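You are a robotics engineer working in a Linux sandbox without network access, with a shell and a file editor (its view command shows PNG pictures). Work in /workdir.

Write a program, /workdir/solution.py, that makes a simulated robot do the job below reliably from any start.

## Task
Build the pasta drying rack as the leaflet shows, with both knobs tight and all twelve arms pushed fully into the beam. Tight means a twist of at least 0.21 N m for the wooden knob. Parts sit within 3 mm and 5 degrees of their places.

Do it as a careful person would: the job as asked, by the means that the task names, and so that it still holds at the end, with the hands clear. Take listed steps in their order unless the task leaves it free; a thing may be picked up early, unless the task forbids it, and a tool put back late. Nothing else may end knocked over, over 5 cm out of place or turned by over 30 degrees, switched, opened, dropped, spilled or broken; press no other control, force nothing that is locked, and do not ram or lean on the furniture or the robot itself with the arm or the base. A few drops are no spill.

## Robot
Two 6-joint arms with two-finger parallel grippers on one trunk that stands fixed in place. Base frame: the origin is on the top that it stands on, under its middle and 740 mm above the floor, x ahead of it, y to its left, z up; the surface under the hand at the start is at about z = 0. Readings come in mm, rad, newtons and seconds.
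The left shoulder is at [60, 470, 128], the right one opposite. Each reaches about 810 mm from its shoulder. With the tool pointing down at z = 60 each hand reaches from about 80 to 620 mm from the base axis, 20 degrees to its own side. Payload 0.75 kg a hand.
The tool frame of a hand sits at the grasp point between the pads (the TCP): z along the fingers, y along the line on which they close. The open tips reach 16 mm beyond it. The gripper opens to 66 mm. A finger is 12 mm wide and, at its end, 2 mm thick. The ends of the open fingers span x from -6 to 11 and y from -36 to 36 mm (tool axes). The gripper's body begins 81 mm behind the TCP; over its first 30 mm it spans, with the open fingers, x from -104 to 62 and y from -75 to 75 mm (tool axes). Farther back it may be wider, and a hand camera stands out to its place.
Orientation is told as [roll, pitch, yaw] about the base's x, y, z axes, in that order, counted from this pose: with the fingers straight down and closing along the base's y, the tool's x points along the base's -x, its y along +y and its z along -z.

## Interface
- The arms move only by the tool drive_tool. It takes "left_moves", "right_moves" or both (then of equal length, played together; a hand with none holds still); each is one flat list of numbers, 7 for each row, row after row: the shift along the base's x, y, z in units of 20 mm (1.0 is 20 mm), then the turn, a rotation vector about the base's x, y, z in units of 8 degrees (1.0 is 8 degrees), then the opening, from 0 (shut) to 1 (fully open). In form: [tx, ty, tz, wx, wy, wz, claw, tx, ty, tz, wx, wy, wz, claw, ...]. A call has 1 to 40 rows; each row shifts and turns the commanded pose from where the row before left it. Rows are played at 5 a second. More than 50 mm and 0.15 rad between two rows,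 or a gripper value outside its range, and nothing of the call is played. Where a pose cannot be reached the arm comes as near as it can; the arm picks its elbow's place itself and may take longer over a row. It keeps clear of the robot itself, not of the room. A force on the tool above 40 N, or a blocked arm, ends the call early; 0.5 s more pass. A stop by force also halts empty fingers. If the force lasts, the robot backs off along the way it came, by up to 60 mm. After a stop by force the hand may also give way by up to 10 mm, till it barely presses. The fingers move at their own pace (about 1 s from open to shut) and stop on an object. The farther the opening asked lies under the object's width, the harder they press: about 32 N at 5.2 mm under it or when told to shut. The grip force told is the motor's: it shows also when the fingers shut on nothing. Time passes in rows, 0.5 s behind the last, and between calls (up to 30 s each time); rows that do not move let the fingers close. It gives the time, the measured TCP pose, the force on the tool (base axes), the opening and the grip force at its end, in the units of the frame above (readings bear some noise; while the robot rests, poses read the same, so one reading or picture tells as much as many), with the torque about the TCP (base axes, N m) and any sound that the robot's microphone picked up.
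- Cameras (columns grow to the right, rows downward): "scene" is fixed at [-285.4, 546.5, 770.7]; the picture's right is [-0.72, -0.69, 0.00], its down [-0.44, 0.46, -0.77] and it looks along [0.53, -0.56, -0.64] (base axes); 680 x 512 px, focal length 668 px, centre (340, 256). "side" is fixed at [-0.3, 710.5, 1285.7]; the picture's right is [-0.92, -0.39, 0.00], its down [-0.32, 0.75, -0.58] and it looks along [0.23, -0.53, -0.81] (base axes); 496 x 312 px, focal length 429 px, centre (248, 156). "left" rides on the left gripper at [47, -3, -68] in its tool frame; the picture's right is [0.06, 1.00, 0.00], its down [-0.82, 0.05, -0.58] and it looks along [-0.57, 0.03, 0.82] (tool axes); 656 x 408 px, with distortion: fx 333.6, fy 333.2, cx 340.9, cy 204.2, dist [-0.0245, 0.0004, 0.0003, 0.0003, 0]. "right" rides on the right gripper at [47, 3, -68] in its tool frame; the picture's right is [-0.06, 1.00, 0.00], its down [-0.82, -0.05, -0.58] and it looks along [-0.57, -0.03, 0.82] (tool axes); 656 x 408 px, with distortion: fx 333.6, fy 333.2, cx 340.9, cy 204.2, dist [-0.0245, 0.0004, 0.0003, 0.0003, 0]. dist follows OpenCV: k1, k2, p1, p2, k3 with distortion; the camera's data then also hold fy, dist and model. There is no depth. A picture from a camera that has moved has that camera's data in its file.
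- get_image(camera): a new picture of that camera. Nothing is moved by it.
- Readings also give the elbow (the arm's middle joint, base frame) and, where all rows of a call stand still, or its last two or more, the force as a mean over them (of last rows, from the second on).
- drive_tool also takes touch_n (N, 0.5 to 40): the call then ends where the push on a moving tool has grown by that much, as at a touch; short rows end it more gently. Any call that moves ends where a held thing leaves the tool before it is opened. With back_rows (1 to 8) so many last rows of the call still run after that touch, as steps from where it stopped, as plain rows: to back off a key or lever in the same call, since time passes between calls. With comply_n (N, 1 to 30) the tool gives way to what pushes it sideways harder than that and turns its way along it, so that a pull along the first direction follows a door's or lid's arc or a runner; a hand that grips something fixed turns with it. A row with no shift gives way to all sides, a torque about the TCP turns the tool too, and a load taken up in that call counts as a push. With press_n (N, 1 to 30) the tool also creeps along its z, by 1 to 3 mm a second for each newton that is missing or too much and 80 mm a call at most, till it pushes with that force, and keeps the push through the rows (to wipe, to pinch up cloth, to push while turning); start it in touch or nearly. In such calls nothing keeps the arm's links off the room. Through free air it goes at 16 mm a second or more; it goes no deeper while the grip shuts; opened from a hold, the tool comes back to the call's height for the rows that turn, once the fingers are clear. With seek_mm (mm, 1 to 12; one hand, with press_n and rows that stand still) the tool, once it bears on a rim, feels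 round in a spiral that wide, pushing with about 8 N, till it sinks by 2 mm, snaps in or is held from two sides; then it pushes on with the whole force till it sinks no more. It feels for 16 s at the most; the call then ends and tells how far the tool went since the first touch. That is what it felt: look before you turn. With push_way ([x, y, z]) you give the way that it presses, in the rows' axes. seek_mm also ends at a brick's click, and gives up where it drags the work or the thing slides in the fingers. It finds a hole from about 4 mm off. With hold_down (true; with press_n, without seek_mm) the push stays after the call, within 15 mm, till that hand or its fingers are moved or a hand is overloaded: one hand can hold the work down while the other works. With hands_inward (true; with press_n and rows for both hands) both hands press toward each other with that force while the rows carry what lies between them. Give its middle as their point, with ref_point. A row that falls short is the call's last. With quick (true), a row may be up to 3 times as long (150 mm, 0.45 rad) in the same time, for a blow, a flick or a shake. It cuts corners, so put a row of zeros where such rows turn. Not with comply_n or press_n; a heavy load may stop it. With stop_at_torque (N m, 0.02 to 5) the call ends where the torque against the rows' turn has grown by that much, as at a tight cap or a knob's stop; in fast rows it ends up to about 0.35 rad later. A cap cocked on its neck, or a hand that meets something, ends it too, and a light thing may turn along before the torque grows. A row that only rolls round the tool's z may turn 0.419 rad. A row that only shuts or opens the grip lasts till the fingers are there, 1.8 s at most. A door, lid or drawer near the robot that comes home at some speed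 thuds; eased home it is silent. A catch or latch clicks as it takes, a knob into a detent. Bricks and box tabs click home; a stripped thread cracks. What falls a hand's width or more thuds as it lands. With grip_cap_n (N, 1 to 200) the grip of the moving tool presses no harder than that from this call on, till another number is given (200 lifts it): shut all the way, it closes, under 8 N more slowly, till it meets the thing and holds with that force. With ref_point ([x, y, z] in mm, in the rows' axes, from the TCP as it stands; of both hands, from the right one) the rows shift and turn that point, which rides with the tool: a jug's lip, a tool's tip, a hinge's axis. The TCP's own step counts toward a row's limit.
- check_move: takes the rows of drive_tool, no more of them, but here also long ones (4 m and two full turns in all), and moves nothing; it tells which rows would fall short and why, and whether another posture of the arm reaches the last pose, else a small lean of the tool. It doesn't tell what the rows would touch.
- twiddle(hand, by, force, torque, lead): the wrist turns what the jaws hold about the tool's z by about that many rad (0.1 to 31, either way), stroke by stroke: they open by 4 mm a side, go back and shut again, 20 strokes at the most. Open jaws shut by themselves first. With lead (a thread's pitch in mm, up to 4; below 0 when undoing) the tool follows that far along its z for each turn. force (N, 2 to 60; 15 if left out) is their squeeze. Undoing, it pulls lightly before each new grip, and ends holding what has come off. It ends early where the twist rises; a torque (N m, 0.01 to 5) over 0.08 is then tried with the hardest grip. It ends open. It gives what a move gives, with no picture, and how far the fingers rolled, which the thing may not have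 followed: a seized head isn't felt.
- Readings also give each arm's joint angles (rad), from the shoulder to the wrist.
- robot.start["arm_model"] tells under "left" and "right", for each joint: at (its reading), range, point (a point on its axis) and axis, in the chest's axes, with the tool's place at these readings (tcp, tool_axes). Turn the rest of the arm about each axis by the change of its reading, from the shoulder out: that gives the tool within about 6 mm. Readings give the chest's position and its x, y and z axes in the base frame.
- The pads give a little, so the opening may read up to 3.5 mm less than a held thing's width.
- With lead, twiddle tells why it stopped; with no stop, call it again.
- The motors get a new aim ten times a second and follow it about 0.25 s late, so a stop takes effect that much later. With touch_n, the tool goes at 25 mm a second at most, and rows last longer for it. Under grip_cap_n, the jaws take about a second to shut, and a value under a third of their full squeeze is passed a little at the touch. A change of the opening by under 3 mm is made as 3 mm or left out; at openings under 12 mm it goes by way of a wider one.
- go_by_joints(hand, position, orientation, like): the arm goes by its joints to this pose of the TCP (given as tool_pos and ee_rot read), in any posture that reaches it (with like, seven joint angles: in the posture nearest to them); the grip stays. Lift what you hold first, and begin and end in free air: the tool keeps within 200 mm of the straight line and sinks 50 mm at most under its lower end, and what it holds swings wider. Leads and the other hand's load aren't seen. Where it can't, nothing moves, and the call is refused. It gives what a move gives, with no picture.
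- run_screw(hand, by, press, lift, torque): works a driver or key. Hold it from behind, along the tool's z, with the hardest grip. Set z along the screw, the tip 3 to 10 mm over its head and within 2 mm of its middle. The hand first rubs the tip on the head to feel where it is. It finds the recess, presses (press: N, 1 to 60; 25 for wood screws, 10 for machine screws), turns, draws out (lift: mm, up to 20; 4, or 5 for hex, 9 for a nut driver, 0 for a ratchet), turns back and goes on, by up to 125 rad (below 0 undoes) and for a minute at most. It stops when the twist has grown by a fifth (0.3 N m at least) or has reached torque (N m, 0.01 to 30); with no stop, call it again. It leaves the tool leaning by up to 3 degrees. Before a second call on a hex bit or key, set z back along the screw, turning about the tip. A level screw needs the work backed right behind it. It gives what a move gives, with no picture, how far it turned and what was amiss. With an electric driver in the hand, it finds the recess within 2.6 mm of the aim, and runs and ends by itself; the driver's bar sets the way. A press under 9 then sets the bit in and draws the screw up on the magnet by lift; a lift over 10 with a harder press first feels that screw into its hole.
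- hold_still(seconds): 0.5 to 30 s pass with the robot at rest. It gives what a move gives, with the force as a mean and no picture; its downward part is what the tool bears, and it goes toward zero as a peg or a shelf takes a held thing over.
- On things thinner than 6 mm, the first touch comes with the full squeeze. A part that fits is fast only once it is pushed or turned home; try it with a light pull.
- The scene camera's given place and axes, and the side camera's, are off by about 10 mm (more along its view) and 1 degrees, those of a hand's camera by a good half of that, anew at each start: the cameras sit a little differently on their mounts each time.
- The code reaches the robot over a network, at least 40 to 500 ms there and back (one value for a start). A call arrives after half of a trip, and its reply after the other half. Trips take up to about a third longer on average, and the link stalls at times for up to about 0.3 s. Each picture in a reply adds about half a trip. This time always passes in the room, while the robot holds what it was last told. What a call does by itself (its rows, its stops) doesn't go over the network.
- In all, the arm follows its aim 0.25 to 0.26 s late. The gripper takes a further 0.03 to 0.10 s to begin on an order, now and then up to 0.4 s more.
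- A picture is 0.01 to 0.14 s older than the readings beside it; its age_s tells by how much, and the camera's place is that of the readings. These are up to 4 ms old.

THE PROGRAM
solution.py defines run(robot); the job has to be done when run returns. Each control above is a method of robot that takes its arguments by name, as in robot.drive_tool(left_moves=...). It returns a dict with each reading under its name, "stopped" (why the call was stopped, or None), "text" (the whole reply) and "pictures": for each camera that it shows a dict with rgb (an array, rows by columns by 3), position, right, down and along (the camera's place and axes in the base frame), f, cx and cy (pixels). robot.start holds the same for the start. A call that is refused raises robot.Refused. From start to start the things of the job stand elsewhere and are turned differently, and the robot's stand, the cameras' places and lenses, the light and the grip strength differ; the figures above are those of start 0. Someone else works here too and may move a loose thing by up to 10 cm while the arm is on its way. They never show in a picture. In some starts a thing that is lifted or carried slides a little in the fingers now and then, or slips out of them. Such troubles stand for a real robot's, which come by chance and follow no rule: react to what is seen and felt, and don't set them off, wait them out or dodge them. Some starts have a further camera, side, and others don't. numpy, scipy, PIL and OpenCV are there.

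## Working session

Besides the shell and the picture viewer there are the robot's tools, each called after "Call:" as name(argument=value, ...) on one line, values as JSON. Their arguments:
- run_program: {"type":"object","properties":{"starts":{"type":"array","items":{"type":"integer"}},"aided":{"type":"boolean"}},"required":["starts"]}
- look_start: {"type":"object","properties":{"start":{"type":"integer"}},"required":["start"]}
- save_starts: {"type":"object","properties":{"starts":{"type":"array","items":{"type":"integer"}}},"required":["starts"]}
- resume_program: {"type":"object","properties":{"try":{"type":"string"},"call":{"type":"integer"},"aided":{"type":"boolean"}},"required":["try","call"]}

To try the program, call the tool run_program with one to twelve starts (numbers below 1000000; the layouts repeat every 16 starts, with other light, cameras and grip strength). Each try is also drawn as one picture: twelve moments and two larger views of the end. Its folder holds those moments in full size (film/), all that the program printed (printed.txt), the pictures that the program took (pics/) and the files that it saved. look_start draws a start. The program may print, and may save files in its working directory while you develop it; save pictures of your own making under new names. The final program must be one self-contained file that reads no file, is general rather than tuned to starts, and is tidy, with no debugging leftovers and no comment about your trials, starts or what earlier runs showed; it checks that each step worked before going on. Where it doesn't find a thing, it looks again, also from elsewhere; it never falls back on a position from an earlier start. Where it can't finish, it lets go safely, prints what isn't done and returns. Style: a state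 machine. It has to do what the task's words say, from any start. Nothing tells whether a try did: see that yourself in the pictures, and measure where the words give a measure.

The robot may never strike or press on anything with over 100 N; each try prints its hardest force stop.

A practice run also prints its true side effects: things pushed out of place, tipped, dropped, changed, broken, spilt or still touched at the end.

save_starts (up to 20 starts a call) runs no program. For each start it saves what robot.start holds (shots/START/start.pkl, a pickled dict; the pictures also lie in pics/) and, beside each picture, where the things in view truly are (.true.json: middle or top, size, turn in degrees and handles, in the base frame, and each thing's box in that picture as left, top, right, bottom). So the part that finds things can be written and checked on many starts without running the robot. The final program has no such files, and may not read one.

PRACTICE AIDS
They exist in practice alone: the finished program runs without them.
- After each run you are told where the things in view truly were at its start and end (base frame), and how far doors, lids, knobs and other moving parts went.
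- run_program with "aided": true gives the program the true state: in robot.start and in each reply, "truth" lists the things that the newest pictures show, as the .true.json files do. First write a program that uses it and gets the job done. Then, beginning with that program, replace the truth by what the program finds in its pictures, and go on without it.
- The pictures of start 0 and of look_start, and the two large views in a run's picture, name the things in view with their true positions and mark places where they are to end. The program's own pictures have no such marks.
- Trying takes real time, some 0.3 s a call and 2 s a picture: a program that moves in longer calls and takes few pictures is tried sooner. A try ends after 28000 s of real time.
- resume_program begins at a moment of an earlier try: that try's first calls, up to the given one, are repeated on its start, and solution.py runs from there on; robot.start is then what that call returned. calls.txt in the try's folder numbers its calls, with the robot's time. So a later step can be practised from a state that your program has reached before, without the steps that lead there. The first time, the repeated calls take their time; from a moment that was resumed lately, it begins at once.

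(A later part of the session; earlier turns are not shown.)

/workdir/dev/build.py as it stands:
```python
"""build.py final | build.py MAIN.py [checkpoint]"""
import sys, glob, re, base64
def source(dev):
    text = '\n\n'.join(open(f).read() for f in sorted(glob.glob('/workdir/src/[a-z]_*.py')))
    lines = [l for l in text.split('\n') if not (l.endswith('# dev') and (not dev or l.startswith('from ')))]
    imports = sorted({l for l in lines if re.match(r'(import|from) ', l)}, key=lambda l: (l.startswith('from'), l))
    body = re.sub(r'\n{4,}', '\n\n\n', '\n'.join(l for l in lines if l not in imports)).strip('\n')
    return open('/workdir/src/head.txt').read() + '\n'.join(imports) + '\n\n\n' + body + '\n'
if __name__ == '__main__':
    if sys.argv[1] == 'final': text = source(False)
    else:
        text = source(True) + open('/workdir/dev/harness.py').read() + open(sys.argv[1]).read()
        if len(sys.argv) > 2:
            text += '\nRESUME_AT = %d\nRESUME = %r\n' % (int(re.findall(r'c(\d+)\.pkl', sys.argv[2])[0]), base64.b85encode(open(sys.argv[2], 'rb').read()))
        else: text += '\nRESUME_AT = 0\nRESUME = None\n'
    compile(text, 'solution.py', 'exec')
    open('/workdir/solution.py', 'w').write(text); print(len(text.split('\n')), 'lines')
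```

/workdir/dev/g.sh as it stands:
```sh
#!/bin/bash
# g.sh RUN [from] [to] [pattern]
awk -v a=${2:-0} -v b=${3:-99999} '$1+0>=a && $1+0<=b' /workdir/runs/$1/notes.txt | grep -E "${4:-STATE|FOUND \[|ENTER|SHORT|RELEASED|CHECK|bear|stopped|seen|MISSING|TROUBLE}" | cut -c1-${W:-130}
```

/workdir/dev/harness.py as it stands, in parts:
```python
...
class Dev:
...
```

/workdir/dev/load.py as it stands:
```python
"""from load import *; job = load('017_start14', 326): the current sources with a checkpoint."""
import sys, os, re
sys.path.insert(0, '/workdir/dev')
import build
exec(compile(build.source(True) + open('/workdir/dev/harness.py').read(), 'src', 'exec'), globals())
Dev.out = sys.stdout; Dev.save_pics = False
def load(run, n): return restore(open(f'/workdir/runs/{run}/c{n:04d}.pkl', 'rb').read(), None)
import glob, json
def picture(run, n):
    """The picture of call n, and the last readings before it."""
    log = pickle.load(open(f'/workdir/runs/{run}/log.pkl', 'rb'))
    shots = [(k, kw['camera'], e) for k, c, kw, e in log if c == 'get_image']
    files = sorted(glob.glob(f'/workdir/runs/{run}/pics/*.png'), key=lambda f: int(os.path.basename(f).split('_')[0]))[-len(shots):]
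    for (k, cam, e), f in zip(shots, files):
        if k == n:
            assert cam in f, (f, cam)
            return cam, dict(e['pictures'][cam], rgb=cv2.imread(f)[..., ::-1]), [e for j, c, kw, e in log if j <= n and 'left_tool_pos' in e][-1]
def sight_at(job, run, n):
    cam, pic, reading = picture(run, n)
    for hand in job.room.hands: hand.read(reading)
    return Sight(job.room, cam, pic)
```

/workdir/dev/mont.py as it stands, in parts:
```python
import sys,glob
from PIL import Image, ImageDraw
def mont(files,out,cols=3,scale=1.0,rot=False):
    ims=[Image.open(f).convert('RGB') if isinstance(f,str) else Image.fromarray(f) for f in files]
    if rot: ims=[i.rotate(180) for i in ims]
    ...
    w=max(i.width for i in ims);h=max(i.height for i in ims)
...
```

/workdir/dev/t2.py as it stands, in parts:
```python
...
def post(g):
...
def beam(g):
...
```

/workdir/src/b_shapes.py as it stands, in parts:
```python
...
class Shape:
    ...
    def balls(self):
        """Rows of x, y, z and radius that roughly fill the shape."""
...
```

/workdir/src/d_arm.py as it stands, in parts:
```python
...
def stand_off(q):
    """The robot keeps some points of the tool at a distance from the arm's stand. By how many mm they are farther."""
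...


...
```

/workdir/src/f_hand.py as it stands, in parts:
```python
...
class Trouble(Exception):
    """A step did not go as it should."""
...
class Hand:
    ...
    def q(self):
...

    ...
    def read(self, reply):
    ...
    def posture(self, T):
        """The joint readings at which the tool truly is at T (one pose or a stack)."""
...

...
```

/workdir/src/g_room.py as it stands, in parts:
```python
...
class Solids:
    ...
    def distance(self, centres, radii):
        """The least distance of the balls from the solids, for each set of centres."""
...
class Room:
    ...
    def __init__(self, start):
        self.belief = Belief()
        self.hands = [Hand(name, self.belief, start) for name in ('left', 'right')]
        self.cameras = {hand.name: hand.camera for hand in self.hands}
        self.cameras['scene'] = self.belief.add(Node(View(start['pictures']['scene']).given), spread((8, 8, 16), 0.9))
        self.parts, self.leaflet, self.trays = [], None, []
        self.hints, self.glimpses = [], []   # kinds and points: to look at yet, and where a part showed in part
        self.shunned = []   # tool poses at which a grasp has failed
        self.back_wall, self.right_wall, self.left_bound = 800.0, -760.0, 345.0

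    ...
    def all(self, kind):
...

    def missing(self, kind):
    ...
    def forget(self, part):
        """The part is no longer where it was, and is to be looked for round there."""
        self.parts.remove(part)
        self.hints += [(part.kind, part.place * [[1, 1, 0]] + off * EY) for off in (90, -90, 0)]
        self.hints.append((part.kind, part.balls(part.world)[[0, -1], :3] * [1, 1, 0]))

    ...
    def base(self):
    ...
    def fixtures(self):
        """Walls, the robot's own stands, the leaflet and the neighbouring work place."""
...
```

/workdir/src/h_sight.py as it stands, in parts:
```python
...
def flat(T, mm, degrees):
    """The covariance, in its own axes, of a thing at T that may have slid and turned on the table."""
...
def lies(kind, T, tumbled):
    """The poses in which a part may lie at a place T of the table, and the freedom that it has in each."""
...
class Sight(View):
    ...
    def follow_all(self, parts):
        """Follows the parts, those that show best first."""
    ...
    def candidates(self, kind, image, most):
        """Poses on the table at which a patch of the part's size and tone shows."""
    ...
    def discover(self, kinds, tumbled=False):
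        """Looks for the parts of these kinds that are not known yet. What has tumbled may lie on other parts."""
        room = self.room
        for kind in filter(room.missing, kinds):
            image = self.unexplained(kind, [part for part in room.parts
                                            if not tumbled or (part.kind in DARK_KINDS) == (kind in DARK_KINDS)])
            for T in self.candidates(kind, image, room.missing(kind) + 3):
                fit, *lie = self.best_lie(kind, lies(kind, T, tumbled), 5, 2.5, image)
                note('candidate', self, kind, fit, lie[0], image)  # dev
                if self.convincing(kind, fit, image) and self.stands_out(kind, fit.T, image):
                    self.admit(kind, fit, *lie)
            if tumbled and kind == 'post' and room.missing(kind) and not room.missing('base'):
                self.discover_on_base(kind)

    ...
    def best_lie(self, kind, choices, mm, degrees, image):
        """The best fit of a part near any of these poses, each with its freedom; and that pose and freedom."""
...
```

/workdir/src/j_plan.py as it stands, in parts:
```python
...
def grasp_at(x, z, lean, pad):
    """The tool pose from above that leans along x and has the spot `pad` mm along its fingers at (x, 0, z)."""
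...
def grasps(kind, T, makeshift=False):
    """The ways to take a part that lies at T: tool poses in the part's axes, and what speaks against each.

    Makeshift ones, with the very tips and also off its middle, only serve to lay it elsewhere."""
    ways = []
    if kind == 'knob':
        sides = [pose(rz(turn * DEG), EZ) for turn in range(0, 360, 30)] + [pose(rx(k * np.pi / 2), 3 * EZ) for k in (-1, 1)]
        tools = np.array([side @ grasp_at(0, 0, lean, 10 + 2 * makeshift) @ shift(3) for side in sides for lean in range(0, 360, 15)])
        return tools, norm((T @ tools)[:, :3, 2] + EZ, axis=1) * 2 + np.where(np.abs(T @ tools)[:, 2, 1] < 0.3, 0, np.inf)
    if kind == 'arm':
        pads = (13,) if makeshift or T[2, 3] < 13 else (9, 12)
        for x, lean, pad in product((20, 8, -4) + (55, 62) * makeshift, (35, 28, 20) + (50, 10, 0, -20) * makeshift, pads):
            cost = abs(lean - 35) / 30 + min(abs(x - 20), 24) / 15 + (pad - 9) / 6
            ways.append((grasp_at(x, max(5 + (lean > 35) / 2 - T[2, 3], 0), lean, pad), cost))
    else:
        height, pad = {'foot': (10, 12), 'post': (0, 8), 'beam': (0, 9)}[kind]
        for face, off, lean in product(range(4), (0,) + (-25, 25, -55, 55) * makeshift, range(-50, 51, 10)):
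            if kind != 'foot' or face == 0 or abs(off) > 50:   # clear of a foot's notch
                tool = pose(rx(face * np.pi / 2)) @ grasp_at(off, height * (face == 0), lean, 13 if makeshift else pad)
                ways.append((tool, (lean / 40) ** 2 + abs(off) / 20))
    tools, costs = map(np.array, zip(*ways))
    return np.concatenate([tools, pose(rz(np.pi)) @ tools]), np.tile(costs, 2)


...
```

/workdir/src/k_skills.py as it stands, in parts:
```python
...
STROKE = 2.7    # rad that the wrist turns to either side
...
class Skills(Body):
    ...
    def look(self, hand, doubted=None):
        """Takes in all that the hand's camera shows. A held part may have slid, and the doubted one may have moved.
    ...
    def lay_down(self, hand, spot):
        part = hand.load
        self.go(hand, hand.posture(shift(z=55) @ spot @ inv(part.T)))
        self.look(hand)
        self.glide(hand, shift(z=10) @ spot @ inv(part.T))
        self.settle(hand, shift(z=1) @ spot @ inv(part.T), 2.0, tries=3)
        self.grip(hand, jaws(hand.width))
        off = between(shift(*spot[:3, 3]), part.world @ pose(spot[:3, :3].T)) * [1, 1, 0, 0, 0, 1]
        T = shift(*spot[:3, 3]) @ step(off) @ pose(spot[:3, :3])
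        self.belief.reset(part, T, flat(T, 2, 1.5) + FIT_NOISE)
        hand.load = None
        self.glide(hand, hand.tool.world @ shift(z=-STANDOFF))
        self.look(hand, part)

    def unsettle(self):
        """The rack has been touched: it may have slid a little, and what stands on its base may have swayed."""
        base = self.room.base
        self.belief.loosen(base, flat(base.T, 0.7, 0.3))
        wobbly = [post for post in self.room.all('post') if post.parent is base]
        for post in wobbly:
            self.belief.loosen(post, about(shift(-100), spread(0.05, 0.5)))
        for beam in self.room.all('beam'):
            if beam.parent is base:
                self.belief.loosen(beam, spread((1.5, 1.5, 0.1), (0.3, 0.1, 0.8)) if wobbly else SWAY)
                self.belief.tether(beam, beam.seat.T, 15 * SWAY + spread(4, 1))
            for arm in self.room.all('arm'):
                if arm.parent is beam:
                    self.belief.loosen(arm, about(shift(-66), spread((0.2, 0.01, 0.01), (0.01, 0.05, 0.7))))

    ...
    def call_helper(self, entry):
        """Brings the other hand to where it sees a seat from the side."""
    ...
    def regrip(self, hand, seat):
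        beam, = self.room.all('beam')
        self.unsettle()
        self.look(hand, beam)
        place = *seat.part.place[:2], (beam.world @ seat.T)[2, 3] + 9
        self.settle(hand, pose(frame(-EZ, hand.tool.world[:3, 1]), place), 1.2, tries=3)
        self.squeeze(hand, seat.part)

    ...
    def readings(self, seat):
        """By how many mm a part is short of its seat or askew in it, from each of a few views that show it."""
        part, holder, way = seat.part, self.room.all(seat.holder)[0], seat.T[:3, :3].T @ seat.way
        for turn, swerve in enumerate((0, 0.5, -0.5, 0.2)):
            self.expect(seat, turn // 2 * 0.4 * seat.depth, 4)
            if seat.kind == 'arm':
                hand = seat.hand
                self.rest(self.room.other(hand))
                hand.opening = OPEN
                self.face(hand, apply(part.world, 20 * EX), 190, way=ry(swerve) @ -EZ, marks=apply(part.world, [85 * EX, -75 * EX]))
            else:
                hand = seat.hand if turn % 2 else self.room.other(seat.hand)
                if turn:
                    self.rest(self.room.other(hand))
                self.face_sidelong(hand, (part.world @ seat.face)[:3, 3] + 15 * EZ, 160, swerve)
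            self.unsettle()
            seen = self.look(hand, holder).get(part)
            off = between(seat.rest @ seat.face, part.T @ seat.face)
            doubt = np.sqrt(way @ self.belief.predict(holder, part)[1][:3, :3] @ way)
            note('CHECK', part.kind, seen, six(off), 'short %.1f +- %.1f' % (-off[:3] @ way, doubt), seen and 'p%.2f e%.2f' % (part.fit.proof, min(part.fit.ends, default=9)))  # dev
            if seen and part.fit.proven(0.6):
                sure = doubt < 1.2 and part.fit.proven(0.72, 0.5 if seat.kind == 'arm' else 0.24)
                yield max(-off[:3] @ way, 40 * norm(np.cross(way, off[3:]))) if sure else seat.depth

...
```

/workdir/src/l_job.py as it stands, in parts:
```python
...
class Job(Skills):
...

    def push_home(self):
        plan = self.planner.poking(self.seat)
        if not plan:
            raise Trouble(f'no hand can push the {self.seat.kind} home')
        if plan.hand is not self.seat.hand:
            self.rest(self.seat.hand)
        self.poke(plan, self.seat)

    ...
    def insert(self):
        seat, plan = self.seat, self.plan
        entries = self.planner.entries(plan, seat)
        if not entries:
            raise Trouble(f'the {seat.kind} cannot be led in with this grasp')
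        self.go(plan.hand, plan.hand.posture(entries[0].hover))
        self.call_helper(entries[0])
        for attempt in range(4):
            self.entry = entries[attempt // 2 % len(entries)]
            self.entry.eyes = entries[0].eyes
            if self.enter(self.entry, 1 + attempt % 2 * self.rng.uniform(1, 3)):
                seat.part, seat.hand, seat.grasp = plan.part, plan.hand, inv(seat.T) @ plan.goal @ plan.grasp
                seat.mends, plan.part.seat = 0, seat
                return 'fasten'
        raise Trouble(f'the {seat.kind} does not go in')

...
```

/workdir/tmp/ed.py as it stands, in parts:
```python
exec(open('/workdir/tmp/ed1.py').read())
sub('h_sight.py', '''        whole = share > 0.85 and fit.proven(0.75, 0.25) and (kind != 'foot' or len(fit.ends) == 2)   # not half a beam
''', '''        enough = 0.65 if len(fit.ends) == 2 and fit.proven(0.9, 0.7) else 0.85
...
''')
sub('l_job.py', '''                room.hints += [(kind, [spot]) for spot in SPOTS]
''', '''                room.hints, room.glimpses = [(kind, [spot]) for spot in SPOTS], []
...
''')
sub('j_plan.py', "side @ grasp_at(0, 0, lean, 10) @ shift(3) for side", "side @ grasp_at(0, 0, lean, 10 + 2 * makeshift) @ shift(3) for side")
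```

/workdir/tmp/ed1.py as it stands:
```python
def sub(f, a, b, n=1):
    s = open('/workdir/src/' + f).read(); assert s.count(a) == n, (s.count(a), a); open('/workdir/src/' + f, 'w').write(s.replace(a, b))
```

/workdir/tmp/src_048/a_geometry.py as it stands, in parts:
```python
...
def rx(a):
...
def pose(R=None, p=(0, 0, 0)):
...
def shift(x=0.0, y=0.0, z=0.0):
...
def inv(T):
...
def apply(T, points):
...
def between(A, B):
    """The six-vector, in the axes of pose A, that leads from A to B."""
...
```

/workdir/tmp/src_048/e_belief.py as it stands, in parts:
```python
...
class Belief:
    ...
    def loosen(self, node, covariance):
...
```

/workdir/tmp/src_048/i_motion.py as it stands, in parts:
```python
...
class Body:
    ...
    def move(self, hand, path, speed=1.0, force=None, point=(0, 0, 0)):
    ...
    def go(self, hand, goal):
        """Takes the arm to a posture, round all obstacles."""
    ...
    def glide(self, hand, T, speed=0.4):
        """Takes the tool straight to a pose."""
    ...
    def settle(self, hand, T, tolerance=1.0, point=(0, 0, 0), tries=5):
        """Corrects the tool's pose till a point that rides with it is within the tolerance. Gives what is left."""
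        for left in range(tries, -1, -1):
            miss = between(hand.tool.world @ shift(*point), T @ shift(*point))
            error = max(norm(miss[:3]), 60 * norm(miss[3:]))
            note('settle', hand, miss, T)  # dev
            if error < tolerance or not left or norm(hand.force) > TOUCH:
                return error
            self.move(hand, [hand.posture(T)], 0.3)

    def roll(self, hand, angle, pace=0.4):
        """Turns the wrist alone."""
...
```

```bash
cd /workdir && cat > dev/t67.py <<'E'
from load import *
for run in ('047','048','049'):
  for d in sorted(glob.glob(f'/workdir/runs/{run}_start*')):
    lines=open(d+'/notes.txt').read().split('\n'); out=[]
    for i,l in enumerate(lines):
        if 'STATE insert foot' in l:
            j=next((k for k in range(i+1,len(lines)) if 'STATE' in lines[k]),None)
            if j is None: continue
            zs=[float(x.split('[')[1].split()[2]) for x in lines[i:j] if 'ENTER foot' in x]
            if not zs: continue
            try: job=load(os.path.basename(d),int(lines[j].split()[0]))
            except Exception as e: continue
            part=job.plan.part
            if part.parent is None: continue
            tips=apply(inv(part.T),[(8.7,0,15.9),(-1.5,0,15.9)])
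            lean=np.degrees(np.arcsin(inv(part.T)[0,2]))
            print('%5.1f lean %3.0f'%(tips[:,2].min(),lean),os.path.basename(d),zs)
E
cd dev && python3 t67.py | sort -n | cut -c1-100
```

```text
  0.6 lean   1 049_start24 [-0.7, -2.6, -1.7, -1.5, -1.8, -1.1, -1.2, -0.4]
  0.8 lean  19 049_start25 [-0.2, -0.1, 0.8, 0.6, -0.5, -0.7, 0.1, 1.0]
  1.7 lean  20 049_start27 [-0.2, -0.6, 0.6, -1.4, -0.8, -0.9, -0.4, -0.5]
  1.9 lean  38 048_start24 [-1.0, -1.4, -1.1, -0.1]
  1.9 lean  38 048_start24 [-1.1, -1.4, -0.3, -0.9]
  1.9 lean -27 049_start22 [-1.6, -2.4, -1.4, -1.1, -2.4]
  2.0 lean  39 049_start27 [-1.1, -0.8, -0.6, -0.5]
  2.1 lean  19 048_start22 [-1.9]
  2.1 lean  38 048_start24 [-1.1, -0.9, -1.0, -0.1]
  2.5 lean  18 047_start55 [-0.1, -0.2, -2.5]
  2.5 lean  31 049_start31 [-5.2, -0.5, -4.9, -5.3, 0.9, -2.0, -0.7, -1.8]
  2.7 lean -40 048_start27 [-2.1]
  2.8 lean  39 048_start24 [-1.4, -1.7]
  2.9 lean   1 048_start18 [-3.0]
  3.0 lean  30 047_start48 [-2.3]
  3.2 lean  -2 048_start17 [-2.7]
  3.3 lean   1 047_start44 [-3.2]
  3.3 lean -40 048_start20 [-0.3, -2.5]
  3.4 lean   9 047_start51 [-3.2]
  3.4 lean  -9 048_start20 [-0.9, -0.8, 0.1, -0.0]
  3.4 lean  19 049_start31 [-3.4, -0.4, -3.0, -3.5, -3.3]
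  3.6 lean  -9 048_start20 [-3.0]
  3.8 lean   0 049_start22 [-3.8, -3.8, -4.0, -3.8, -3.9]
  3.8 lean  19 047_start47 [-0.7, -3.6]
  3.9 lean  20 049_start30 [-3.2, -3.2, -3.4, -3.5, -3.6]
  4.0 lean  30 049_start25 [-3.6]
  4.1 lean   1 048_start18 [-3.8]
  4.1 lean  20 047_start47 [-3.7]
  4.2 lean  27 049_start23 [-4.2, -7.5, -3.0, -3.0, -3.6]
  4.2 lean  41 048_start25 [-3.8]
  4.3 lean   0 049_start20 [-4.4, -4.1, -4.2, -4.3, -4.0]
  4.3 lean  -9 047_start55 [-3.8]
  4.4 lean  -0 048_start21 [-4.8]
  4.4 lean  -1 049_start30 [-4.8, -4.8, -5.0, -4.3, -4.5]
  4.5 lean   0 049_start29 [-4.3, -4.2, -4.1, -4.5, -4.3]
  4.5 lean -10 047_start49 [-4.3]
  4.6 lean   0 047_start59 [-4.6]
  4.6 lean  -0 048_start23 [-5.0]
  4.7 lean  -1 049_start24 [-4.3]
  4.8 lean  -0 049_start27 [-5.2, -5.0, -4.7, -4.4, -4.6]
  4.8 lean  -1 049_start23 [-5.1, -5.3, -4.8, -4.5, -4.9]
  4.9 lean   0 048_start22 [-5.5]
  4.9 lean   0 048_start25 [-4.8]
  4.9 lean  -1 049_start28 [-5.1, -5.5, -5.5, -5.4, -4.8]
  4.9 lean  10 049_start31 [-4.7]
  5.1 lean   0 048_start23 [-5.1]
  5.1 lean   0 049_start25 [-4.8, -4.9, -5.4, -5.2, -5.2]
  5.1 lean  -1 047_start50 [-4.6]
  5.1 lean  20 047_start46 [-5.2]
  5.1 lean  21 047_start44 [-4.3]
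  5.1 lean -10 048_start26 [-5.1]
  5.2 lean -10 048_start17 [-5.2]
  5.3 lean  -0 047_start56 [-5.4]
  5.3 lean  -0 049_start24 [-5.1, -4.7, -4.5, -4.4, -4.9]
  5.4 lean  -0 047_start48 [-5.4]
  5.4 lean  -1 047_start56 [-5.6]
  5.5 lean   0 047_start49 [-5.2]
  5.5 lean   0 049_start21 [-5.4, -5.2, -5.5, -5.5, -4.8]
  5.5 lean  -0 048_start16 [-4.1]
  5.6 lean  -9 049_start26 [-5.6, -5.7, -5.7, -5.8, -5.3]
  5.7 lean  -0 047_start58 [-5.6]
  5.7 lean  -0 048_start19 [-4.2]
  5.7 lean  -0 049_start21 [-6.2, -6.0, -5.1, -5.6, -6.1]
  5.7 lean  -1 048_start16 [-5.1]
  5.8 lean   0 047_start46 [-4.7]
  5.8 lean   1 048_start26 [-5.7]
  5.9 lean  -9 049_start20 [-5.4, -5.7, -5.3, -5.7, -4.8]
  5.9 lean  20 047_start59 [-5.2]
  6.0 lean   0 047_start50 [-6.3]
  6.1 lean  -1 048_start24 [-5.5]
  6.3 lean  -1 049_start26 [-6.1, -5.9, -6.3, -6.3, -6.1]
  6.4 lean   0 047_start51 [-5.6]
  6.7 lean   9 047_start58 [-5.1]
  6.7 lean  -0 047_start45 [-5.0]
  6.7 lean  -0 048_start19 [-5.8]
  6.8 lean   0 048_start21 [-4.6]
  6.8 lean  19 049_start28 [-6.5, -5.1, -6.9, -5.7, -4.7]
  7.0 lean  -0 048_start27 [-5.9]
 10.0 lean  -0 049_start29 [-4.8, -6.0, -4.7, -6.4, -5.4]
```

```bash
cd /workdir && for x in "049_start24 148 164" "049_start25 162 176" "049_start27 196 208"; do echo == $x; W=110 dev/g.sh $x 'settle|drive_tool|STATE|follow right foot' | grep -v 'e1.00 ok' | awk '{$2=($2=="drive_tool")?"":$2; print}' | sed -E 's/\{.*\} t[0-9.]+//; s/M\[.*\] gap/gap/' ; done
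```

```text
== 049_start24 148 164
149   p[400.5, -141.5, 66.8] F[1.1, 0.1, 4.9] gap47.7
149 settle right [0.3 0.1 -0.3 | -0.0 -0.1 -0.0]
150 follow right foot 14 n105 s0.95 p0.87 e0.93 ok [0.0 0.0 -0.0 | 0.0 0.0 0.1] chi 1
151   p[401.0, -141.7, 38.1] F[0.9, 0.1, 4.0] gap47.7
152 follow right foot 14 n105 s0.99 p0.92 e0.81 ok [-0.1 0.7 0.2 | -0.1 -0.0 -0.0] chi 7
152 settle right [-0.5 0.3 -1.9 | 0.3 0.0 -0.0]
153   p[400.2, -141.1, 35.6] F[2.4, 1.5, 3.9] gap47.7
153 settle right [0.3 -0.4 0.7 | -0.0 0.1 -0.0]
154   p[399.4, -141.0, 34.6] F[4.7, 4.9, 5.0] gap29.2
155   p[400.0, -140.9, 95.7] F[2.1, 2.4, -7.7] gap29.2
155 STATE insert foot 1
156   p[102.1, -120.9, 86.9] F[2.7, 11.5, -2.7] gap29
157   p[179.8, 46.6, 97.0] F[2.8, -0.7, 4.4] gap65.9
160   p[97.7, -110.6, 72.3] F[-1.5, -9.0, 0.0] gap29.2
162 settle right [0.0 -0.9 0.6 | 0.3 -0.2 0.2]
163   p[97.7, -111.8, 59.5] F[0.0, -0.7, 3.8] gap29.2
164   p[95.8, -117.0, 62.0] F[2.0, 12.4, -3.0] gap29.2
== 049_start25 162 176
162   p[421.2, -95.2, 86.8] F[-9.9, 13.3, 1.9] gap66.0
163 STATE choose foot 0
163 STATE fetch foot 1
164   p[313.6, 533.2, 310.7] F[6.9, 1.4, 5.6] gap66.0
165   p[317.8, 23.7, 100.3] F[-6.2, -16.1, -1.7] gap6
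167   p[331.7, 20.4, 65.1] F[-1.0, 1.3, 4.4] gap47.9
167 settle right [-0.7 1.5 -1.9 | 0.2 -0.1 -0.1]
169   p[341.2, 22.2, 35.4] F[-0.6, -0.1, 4.2] gap47.9
170 settle right [0.6 -1.1 0.0 | -0.0 -0.1 0.3]
171   p[341.2, 22.2, 34.7] F[0.2, 3.4, 6.1] gap29.2
172   p[341.4, 24.2, 93.9] F[4.1, 8.9, -6.3] gap29.2
172 STATE insert foot 1
173   p[257.1, -194.5, 84.9] F[0.9, 1.3, 4.6] gap29.2
174 follow right foot 15 n24 s0.98 p1.00 e9.00 ok [-0.0 0.1 -0.1 | 0.0 -0.1 -0.0] chi 0
175   p[259.6, -197.4, 71.2] F[0.6, 1.2, 3.7] gap29.2
176 settle right [0.6 -0.3 1.3 | -0.0 -0.1 0.1]
== 049_start27 196 208
196   p[383.9, 4.8, 66.2] F[0.6, 1.0, 4.5] gap48.1
196 settle right [0.4 -1.3 -1.8 | 0.2 0.3 -0.2]
198   p[394.7, 4.0, 39.9] F[0.2, 0.5, 5.3] gap48.1
199 follow right foot 14 n95 s0.98 p1.00 e9.00 ok [-0.0 -0.3 0.4 | -0.0 0.0 0.1] chi 3
199 settle right [0.1 1.2 -2.3 | -0.2 0.1 0.0]
200   p[396.4, 5.1, 35.2] F[-9.3, -16.8, 0.5] gap48.1
200 settle right [-1.5 -0.2 2.1 | 0.4 -0.1 0.0]
201   p[393.2, 5.3, 39.2] F[10.8, 19.9, -2.4] gap48.1
201 settle right [1.4 -0.6 -1.9 | -0.1 0.1 -0.3]
202   p[394.6, 6.1, 35.7] F[-9.1, -16.2, -0.7] gap48.1
202 settle right [0.1 -1.3 1.2 | -0.2 -0.0 -0.2]
203   p[396.1, 3.7, 38.8] F[10.5, 19.8, -1.0] gap48.1
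203 settle right [-1.3 1.1 -1.8 | -0.2 -0.1 0.5]
204   p[393.5, 3.6, 34.5] F[0.2, -2.6, 3.7] gap48.1
204 settle right [1.3 1.1 2.3 | 0.6 -0.1 0.1]
205   p[393.3, 4.1, 34.1] F[1.4, 3.2, 3.2] gap28.9
206   p[392.7, 4.9, 94.3] F[-0.2, 0.6, -8.1] gap28.9
206 STATE insert foot 1
207   p[272.7, -115.0, 82.4] F[0.7, 2.1, 4.5] gap28.
208 follow right foot 14 n72 s1.00 p1.00 e9.00 ok [0.0 -0.0 -0.1 | 0.0 -0.1 0.1] chi 0
```

```bash
cd /workdir && cp -r src tmp/src_049 && python3 - <<'E'
exec(open('tmp/ed1.py').read())
sub('j_plan.py', """        height, pad = {'foot': (10, 12), 'post': (0, 8), 'beam': (0, 9)}[kind]
        for face, off, lean in product(range(4), (0,) + (-25, 25, -55, 55) * makeshift, range(-50, 51, 10)):
            if kind != 'foot' or face == 0 or abs(off) > 50:   # clear of a foot's notch
                tool = pose(rx(face * np.pi / 2)) @ grasp_at(off, height * (face == 0), lean, 13 if makeshift else pad)
                ways.append((tool, (lean / 40) ** 2 + abs(off) / 20))
""", """        pad = 13 if makeshift else {'foot': 12, 'post': 8, 'beam': 9}[kind]
        for face, off, lean in product(range(4), (0,) + (-25, 25, -55, 55) * makeshift, range(-50, 51, 10)):
            height = 0
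            if kind == 'foot' and face == 0:   # so high that the fingertips stay out of the slot
                height = 9 if makeshift else 11.3 + min(abs(lean), 35) / 14
            if kind != 'foot' or face == 0 or abs(off) > 50:   # clear of a foot's notch
                ways.append((pose(rx(face * np.pi / 2)) @ grasp_at(off, height, lean, pad), (lean / 40) ** 2 + abs(off) / 20))
""")
sub('i_motion.py', """        for left in range(tries, -1, -1):
            miss = between(hand.tool.world @ shift(*point), T @ shift(*point))
""", """        miss = np.zeros(6)
        for left in range(tries, -1, -1):
            before, miss = miss, between(hand.tool.world @ shift(*point), T @ shift(*point))
""")
sub('i_motion.py', """            self.move(hand, [hand.posture(T)], 0.3)
""", """            overshot = miss[:3] @ before[:3] < -0.4 * before[:3] @ before[:3]
            self.move(hand, [(hand.q + hand.posture(T)) / 2 if overshot else hand.posture(T)], 0.3)
""")
sub('k_skills.py', """            hand.load = None
            self.roll(hand, -STROKE - hand.q[5])
""", """            hand.load = None
            self.glide(hand, shift(z=8) @ hand.tool.world, 0.2)
            self.roll(hand, -STROKE - hand.q[5])
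""")
sub('k_skills.py', """        self.look(hand, beam)
        place = *seat.part.place[:2], (beam.world @ seat.T)[2, 3] + 9
""", """        if self.look(hand, beam)[beam] is False:
            raise Trouble('the beam is not where it should be')
        place = *seat.part.place[:2], (beam.world @ seat.T)[2, 3] + 10
""")
sub('k_skills.py', """            seen = self.look(hand, holder).get(part)
""", """            found = self.look(hand, holder)
            seen = found.get(part) and found[holder] is not False
""")
sub('k_skills.py', """        base = self.room.base
        self.belief.loosen(base, flat(base.T, 0.7, 0.3))
        wobbly""", """        base, light = self.room.base, not any(post.seat for post in self.room.all('post'))
        self.belief.loosen(base, flat(base.T, 1.8, 0.5) if light else flat(base.T, 0.7, 0.3))
        wobbly""")
sub('g_room.py', """        self.shunned = []   # tool poses at which a grasp has failed
""", """        self.shunned, self.last_seen = [], {}   # tool poses at which a grasp has failed; where a lost part was
""")
sub('g_room.py', """        self.parts.remove(part)
""", """        self.parts.remove(part)
        self.last_seen[part.kind] = [part.world] * (part.parent is None)
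""")
sub('h_sight.py', """            for T in self.candidates(kind, image, room.missing(kind) + 3):
                fit, *lie = self.best_lie(kind, lies(kind, T, tumbled), 5, 2.5, image)
""", """            guesses = [lies(kind, T, tumbled) for T in self.candidates(kind, image, room.missing(kind) + 3)]
            upright = [[(T, 0.0)] for T in room.last_seen.get(kind, ()) if abs(T[2, 0]) > 0.9]
            for choices in guesses + upright:
                fit, *lie = self.best_lie(kind, choices, 5, 2.5, image)
""")
E
grep -n "def match" -A48 src/c_match.py | head -80; grep -c "beam 3. n.* NO" runs/047*/notes.txt | tr '\n' ' '; W=150 dev/g.sh 049_start26 384 400 'drive_tool|STATE|TROUBLE|ENTER|SHORT|CHECK|follow.*post' | sed -E 's/\{.*\} t[0-9.]+//; s/M\[.*\] gap/gap/'
```

```text
254:def match(view, shape, expected, covariance, others=()):
255-    """The pose of a shape in a camera's axes that suits both the picture and the expectation."""
256-    starts = search(view, shape, expected, covariance, others, np.random.default_rng(0))
257-    fits = [refine(view, shape, start, expected, covariance, others) for start in starts + [expected]]
258-    fit = max(fits, key=lambda fit: fit.score)
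259-    outline = Outline(view, shape, fit.T, others)
260-    if fit.count and outline.count:
261-        shown = view.bears_out(outline)
262-        fit.proof = shown.mean()
263-        fit.ends = [shown[outline.end == end].mean() for end in (-1, 1) if np.sum(outline.end == end) > 2]
264-        fit.outline, fit.hit = outline, shown  # dev
265-    return fit
runs/047_start44/notes.txt:0 runs/047_start45/notes.txt:0 runs/047_start46/notes.txt:0 runs/047_start47/notes.txt:0 runs/047_start48/notes.txt:0 runs/047_start49/notes.txt:0 runs/047_start50/notes.txt:0 runs/047_start51/notes.txt:0 runs/047_start55/notes.txt:3 runs/047_start56/notes.txt:0 runs/047_start58/notes.txt:0 runs/047_start59/notes.txt:0 384 drive_tool  p[311.6, -149.7, 153.4] F[7.0, 2.1, -9.9] gap29.2 
385 drive_tool  p[345.3, -182.3, 164.7] F[-5.0, -10.6, 26.1] gap29.2 
386   follow left post 30 n111 s0.99 p1.00 e1.00 ok  [-0.5 -1.7 -0.7 | -0.1 0.4 -0.4] chi 16
387 ENTER post [-3.6 -2.7 7.8 | -0.2 -1.1 -0.1]
388 drive_tool  p[346.3, -180.4, 169.0] F[-1.7, 0.1, -9.2] gap29.2 
389   follow left post 30 n112 s0.99 p0.99 e1.00 ok  [-0.3 -1.4 -0.8 | -0.1 0.4 -0.4] chi 12
391 drive_tool  p[326.6, -206.2, 169.4] F[-5.6, -8.3, 19.5] gap29.2 
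392   follow left post 30 n111 s1.00 p1.00 e1.00 ok  [-0.4 -0.7 -0.4 | -0.1 0.2 -0.2] chi 10
393   follow right post 32 n25 s0.94 p0.96 e9.00 ok WIDER [-0.4 0.2 -2.0 | -0.2 6.7 0.7] chi 7
394 drive_tool  p[325.1, -206.1, 169.6] F[1.1, 0.7, -0.3] gap29.2 stops so far: 1, the hardest at 40 N /
394 TROUBLE stopped in row 4 (right hand): the force on the tool passed its limit at 40 N (the readings are from after the stop); the commanded pose i
394 STATE recover post 3
395 drive_tool  p[312.8, 533.3, 313.1] F[7.3, 0.8, 5.0] gap65.9 stops so far: 1, the hardest at 40 N
396 drive_tool  p[325.0, -206.1, 169.6] F[-0.1, 0.2, -0.7] gap29.2 stops so far: 1, the hardest at 40 N
397 drive_tool  p[324.5, -207.4, 203.4] F[7.2, 1.3, -12.0] gap29.2 stops so far: 1, the hardest at 40 N
398 drive_tool  p[237.2, -414.9, 80.7] F[9.8, 4.4, -2.3] gap29.2 stops so far: 1, the hardest at 40 N
399   follow right post 32 n40 s0.84 p0.74 e9.00 ok  [-0.6 -0.3 -0.6 | 0.1 -1.5 0.2] chi 7
400 drive_tool  p[237.6, -417.9, 35.8] F[4.9, 4.2, 9.5] gap29.6 stops so far: 1, the hardest at 40 N
```

```bash
cd /workdir && W=150 dev/g.sh 049_start26 360 393 'drive_tool|STATE|TROUBLE|ENTER|bear|follow.*post 32' | sed -E 's/t[0-9.]+ p/p/; s/M\[.*\] gap/gap/'; ls runs/049_start26/v03[89]* | tr '\n' ' '; python3 dev/mont.py tmp/m.jpg 2 1 runs/049_start26/v0392_left.jpg runs/049_start26/v0393_right.jpg
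```

```text
360 drive_tool {'right_moves': 1} p[227.9, -423.9, 23.3] F[-1.6, -1.1, 4.6] gap29.2 
361 drive_tool {'right_moves': 6} p[228.7, -420.5, 84.1] F[1.7, 2.4, -10.8] gap29.6 
361 STATE insert post 3
362 drive_tool {'right_moves': 15} p[307.7, -153.7, 192.4] F[1.9, -0.4, 2.6] gap29.6 
363 drive_tool {'left_moves': 19} p[296.9, -85.8, 79.5] F[-6.6, 11.5, 3.4] gap65.9 
364   follow left post 32 n31 s1.00 p1.00 e1.00 ok WIDER [2.8 0.6 0.2 | 0.3 27.2 -1.6] chi 37
366 drive_tool {'right_moves': 14} p[320.9, -156.5, 164.8] F[-6.5, -3.6, 3.1] gap29.2 
367   follow left post 32 n31 s0.97 p0.84 e0.80 ok  [-1.7 -0.1 0.7 | 0.0 -0.5 0.0] chi 6
369 drive_tool {'right_moves': 1} p[319.5, -155.5, 170.0] F[8.6, 2.4, -10.8] gap29.2 
370 drive_tool {'right_moves': 1} p[319.0, -155.3, 168.0] F[0.8, 0.4, 1.9] gap29.2 
371 drive_tool {'right_moves': 5} p[318.9, -155.8, 152.8] F[-7.2, -2.4, 4.7] gap29.2 
371   bear [-4 -4 -4] (-12, 12, 0) [0. 0. 0.] [-4.6 -2.9 -5.6 | -11.9 12.2 0.2]
372 drive_tool {'right_moves': 5} p[314.4, -151.3, 152.7] F[6.6, 1.7, -8.8] gap29.2 
372   bear [ 2.5  2.5 -4.5] (-12, 12, 0) [ 0.15  0.15 -0.3 ] [0.5 1.3 -5.3 | -12.0 12.1 -0.3]
373 drive_tool {'right_moves': 21} p[348.6, -185.4, 165.2] F[-8.3, -12.5, 29.9] gap29.2 
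373   bear [ 3  3 -4] (0, 0, 0) [ 0.15  0.15 -0.3 ] [-5.8 -4.9 8.7 | 0.3 -1.5 -0.6]
375 ENTER post [-5.7 -4.7 9.2 | 0.4 -1.6 -0.6]
376 drive_tool {'right_moves': 8} p[348.3, -182.7, 167.6] F[-3.1, -0.2, -9.3] gap29.2 
376   bear [-5.7 -4.7 12. ] (0, 0, 0) (0, 0, 0) [-7.1 -5.0 10.4 | 0.1 0.2 0.2]
379 drive_tool {'right_moves': 9} p[319.5, -155.1, 167.3] F[8.3, 2.2, -10.5] gap29.2 
380   follow left post 32 n37 s0.83 p0.78 e0.67 ok  [-0.8 -0.2 -0.8 | -0.1 -0.5 -0.0] chi 4
382 drive_tool {'right_moves': 1} p[318.9, -156.0, 168.2] F[7.7, 4.3, -10.5] gap29.2 
383 drive_tool {'right_moves': 6} p[319.8, -156.9, 153.1] F[-8.2, -2.3, 4.0] gap29.2 
383   bear [-4 -4 -4] (-12, 12, 0) [0. 0. 0.] [-6.3 -4.0 -5.5 | -11.9 12.4 -0.1]
384 drive_tool {'right_moves': 6} p[311.6, -149.7, 153.4] F[7.0, 2.1, -9.9] gap29.2 
384   bear [ 2.5  2.5 -4.5] (-12, 12, 0) [ 0.52  0.52 -0.3 ] [2.2 2.2 -5.1 | -12.7 12.2 0.2]
385 drive_tool {'right_moves': 21} p[345.3, -182.3, 164.7] F[-5.0, -10.6, 26.1] gap29.2 
385   bear [ 3  3 -4] (0, 0, 0) [ 0.52  0.52 -0.3 ] [-3.5 -3.2 7.4 | -0.4 -1.0 -0.2]
387 ENTER post [-3.6 -2.7 7.8 | -0.2 -1.1 -0.1]
388 drive_tool {'right_moves': 8} p[346.3, -180.4, 169.0] F[-1.7, 0.1, -9.2] gap29.2 
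388   bear [-3.6 -2.7 12. ] (0, 0, 0) (0, 0, 0) [-4.3 -3.7 11.6 | -0.1 -0.0 0.1]
391 drive_tool {'right_moves': 10} p[326.6, -206.2, 169.4] F[-5.6, -8.3, 19.5] gap29.2 
393   follow right post 32 n25 s0.94 p0.96 e9.00 ok WIDER [-0.4 0.2 -2.0 | -0.2 6.7 0.7] chi 7
runs/049_start26/v0380_left.jpg runs/049_start26/v0386_left.jpg runs/049_start26/v0387_right.jpg runs/049_start26/v0389_left.jpg runs/049_start26/v0390_right.jpg runs/049_start26/v0392_left.jpg runs/049_start26/v0393_right.jpg runs/049_start26/v0399_right.jpg 
```

View /workdir/tmp/m.jpg

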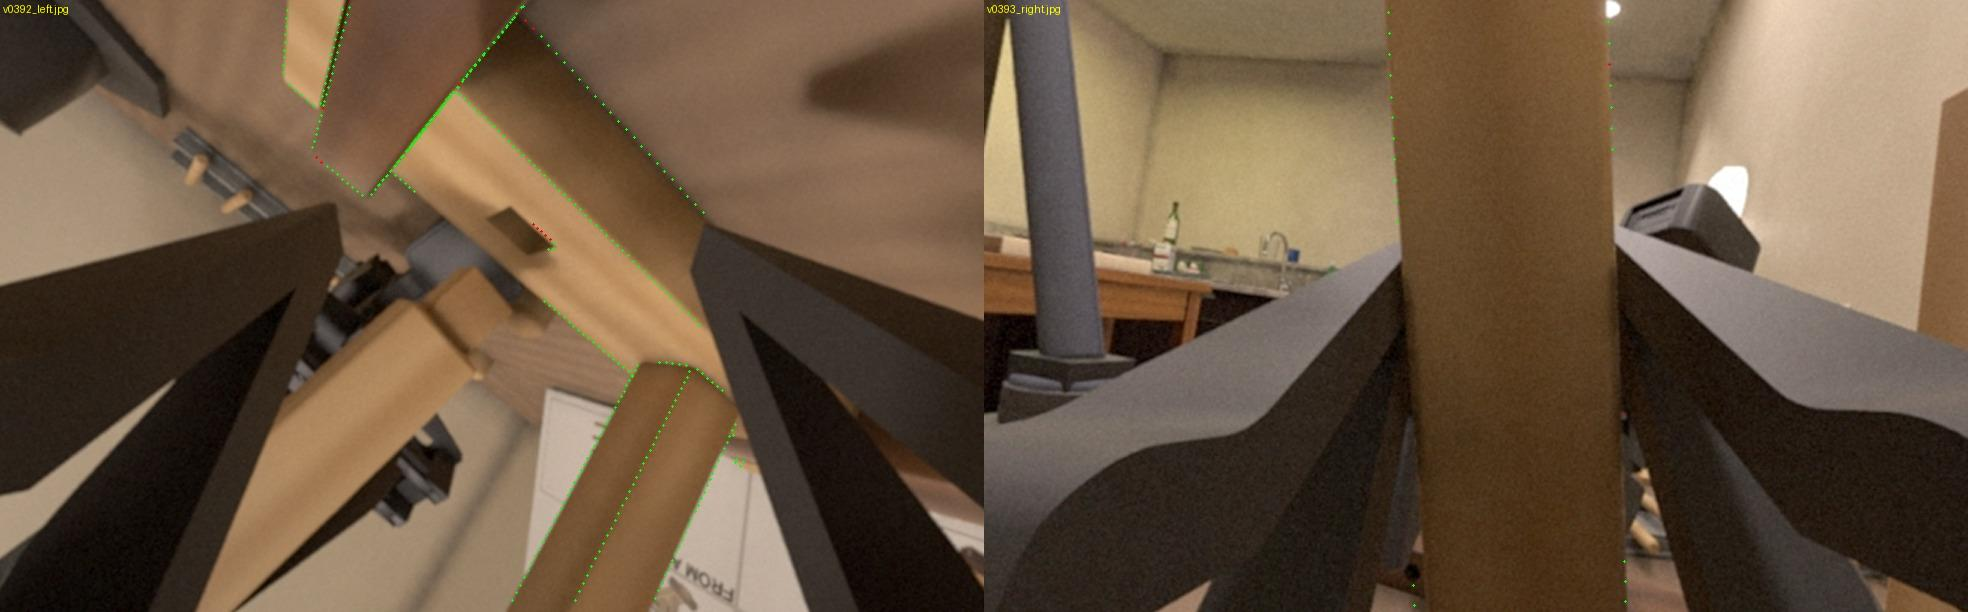

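```bash
cd /workdir && python3 - <<'E'
exec(open('tmp/ed1.py').read())
sub('l_job.py', """        seat, plan = self.seat, self.plan
        entries = self.planner.entries(plan, seat)
        if not entries:
            raise Trouble(f'the {seat.kind} cannot be led in with this grasp')
        self.go(plan.hand, plan.hand.posture(entries[0].hover))
        self.call_helper(entries[0])
        for attempt in range(4):
            self.entry = entries[attempt // 2 % len(entries)]
            self.entry.eyes = entries[0].eyes
""", """        seat, plan, first = self.seat, self.plan, self.way_in(0)
        self.go(plan.hand, plan.hand.posture(first.hover))
        self.call_helper(first)
        for attempt in range(4):
            self.entry = self.way_in(attempt // 2)
            self.entry.eyes = first.eyes
""")
sub('l_job.py', """    def push_home(self):
""", """    def way_in(self, rank):
        \"\"\"The easiest way, or a later one, to lead the load into its seat as it now lies in the fingers.\"\"\"
        entries = self.planner.entries(self.plan, self.seat)
        if not entries:
            raise Trouble(f'the {self.seat.kind} cannot be led in with this grasp')
        return entries[rank % len(entries)]

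    def push_home(self):
""")
E
cat > dev/t68.py <<'E'
from load import *
job=load('049_start26',394); job.room.last_seen={}
h=job.plan.hand
print(np.round(h.q,2), 'stand_off',stand_off(h.q))
es=job.planner.entries(job.plan,job.seat); print(len(es))
for e in es: 
    for st in (e.steps[0],e.steps[3]): q=h.posture(e.tool(*st[:2])); c,r=h.balls(q[None],30); print(np.round(q,2), (c[0,:,2]-r).min().round(), job.room.fixtures().distance(c,r).round())
E
cd dev && python3 t68.py
```

```text
[0.36 0.66 2.18 1.94 2.19 0.09] stand_off 155.6895827882526
0
```

```bash
cd /workdir && cat > dev/t69.py <<'E'
from load import *
run='049_start27'
job=load(run,480); T=job.plan.hand.origin; print(np.round(T[:3],2).tolist())
for c,n in ((493,496),(496,498),(498,500),(500,502),(508,510),(513,515),(531,533)):
    job=load(run,c); job.room.last_seen={'foot':[T]}
    s=sight_at(job,run,n); Dev.out=open('/dev/null','w'); s.follow_all(job.room.parts); Dev.out=sys.stdout; s.discover(['foot'],True); print(n,len(job.room.all('foot')))
E
cd dev && python3 t69.py | cut -c1-140; cat e25.py; cd .. && python3 dev/build.py dev/e25.py
```

```text
[[0.0, -1.0, 0.02, 382.48], [0.0, 0.02, 1.0, -19.62], [-1.0, -0.0, 0.0, 80.0]]
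0   candidate left foot [382. -20.  80.] s0.95 p0.96 fill 1.00 warm 1.00 spill 0.00 lighter -0.44 share 1.00 FOUND
496 2
0   candidate left foot [382. -20.  80.] s0.99 p1.00 fill 1.00 warm 1.00 spill 0.00 lighter -0.45 share 1.00 FOUND
498 2
0   candidate left foot [382. -20.  80.] s0.98 p0.97 fill 1.00 warm 1.00 spill 0.00 lighter -0.47 share 1.00 FOUND
500 2
0   candidate left foot [430. -50.  35.] s0.90 p0.84 fill 0.73  share 0.64 
0   candidate left foot [382. -20.  80.] s0.99 p1.00 fill 1.00 warm 1.00 spill 0.00 lighter -0.84 share 0.35 FOUND
502 1
0   candidate left foot [384. -18.  35.] s0.79 p0.73 fill 1.00  share 0.65 
0   candidate left foot [382. -20.  80.] s0.82 p0.67 fill 1.00 warm 1.00 spill 0.00 lighter -0.88 share 0.28 FOUND
510 1
0   candidate left foot [401. -54.  35.] s0.86 p0.75 fill 1.00 warm 1.00 spill 0.06 lighter -1.02 share 0.50 FOUND
0   candidate left foot [382. -20.  80.] s0.98 p0.96 fill 1.00 warm 1.00 spill 0.00 lighter -1.05 share 0.41 FOUND
515 1
0   candidate left foot [424. -31.  35.] s0.86 p0.91 fill 1.00 warm 1.00 spill 0.00 lighter -0.82 share 0.49 FOUND
0   candidate left foot [382. -20.  80.] s0.98 p1.00 fill 1.00 warm 1.00 spill 0.00 lighter -0.81 share 0.44 FOUND
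533 1
def main(robot, job):
    job.seat.troubles = job.seat.troubles[:1]
    for s in job.seats: s.detours = getattr(s, 'detours', 0)
    for h in job.room.hands: h.width = getattr(h, 'width', WIDTHS[h.load.kind] if h.load else 0)
    job.room.shunned = getattr(job.room, 'shunned', [])
    first = job.seats.index(job.seat); choose = job.choose
    class Stop(Exception): pass
    def stopping(self):
        if all(s.done for s in job.seats[:first + STOP_AFTER]): raise Stop()
        return choose()
    Job.choose = stopping
    try: job.run()
    except Stop: pass
    finally: print([(i, t[:50]) for i, s in enumerate(job.seats) for t in s.troubles[:4]], 'mends', sum(s.mends for s in job.seats))
STOP_AFTER = 30
2667 lines
```

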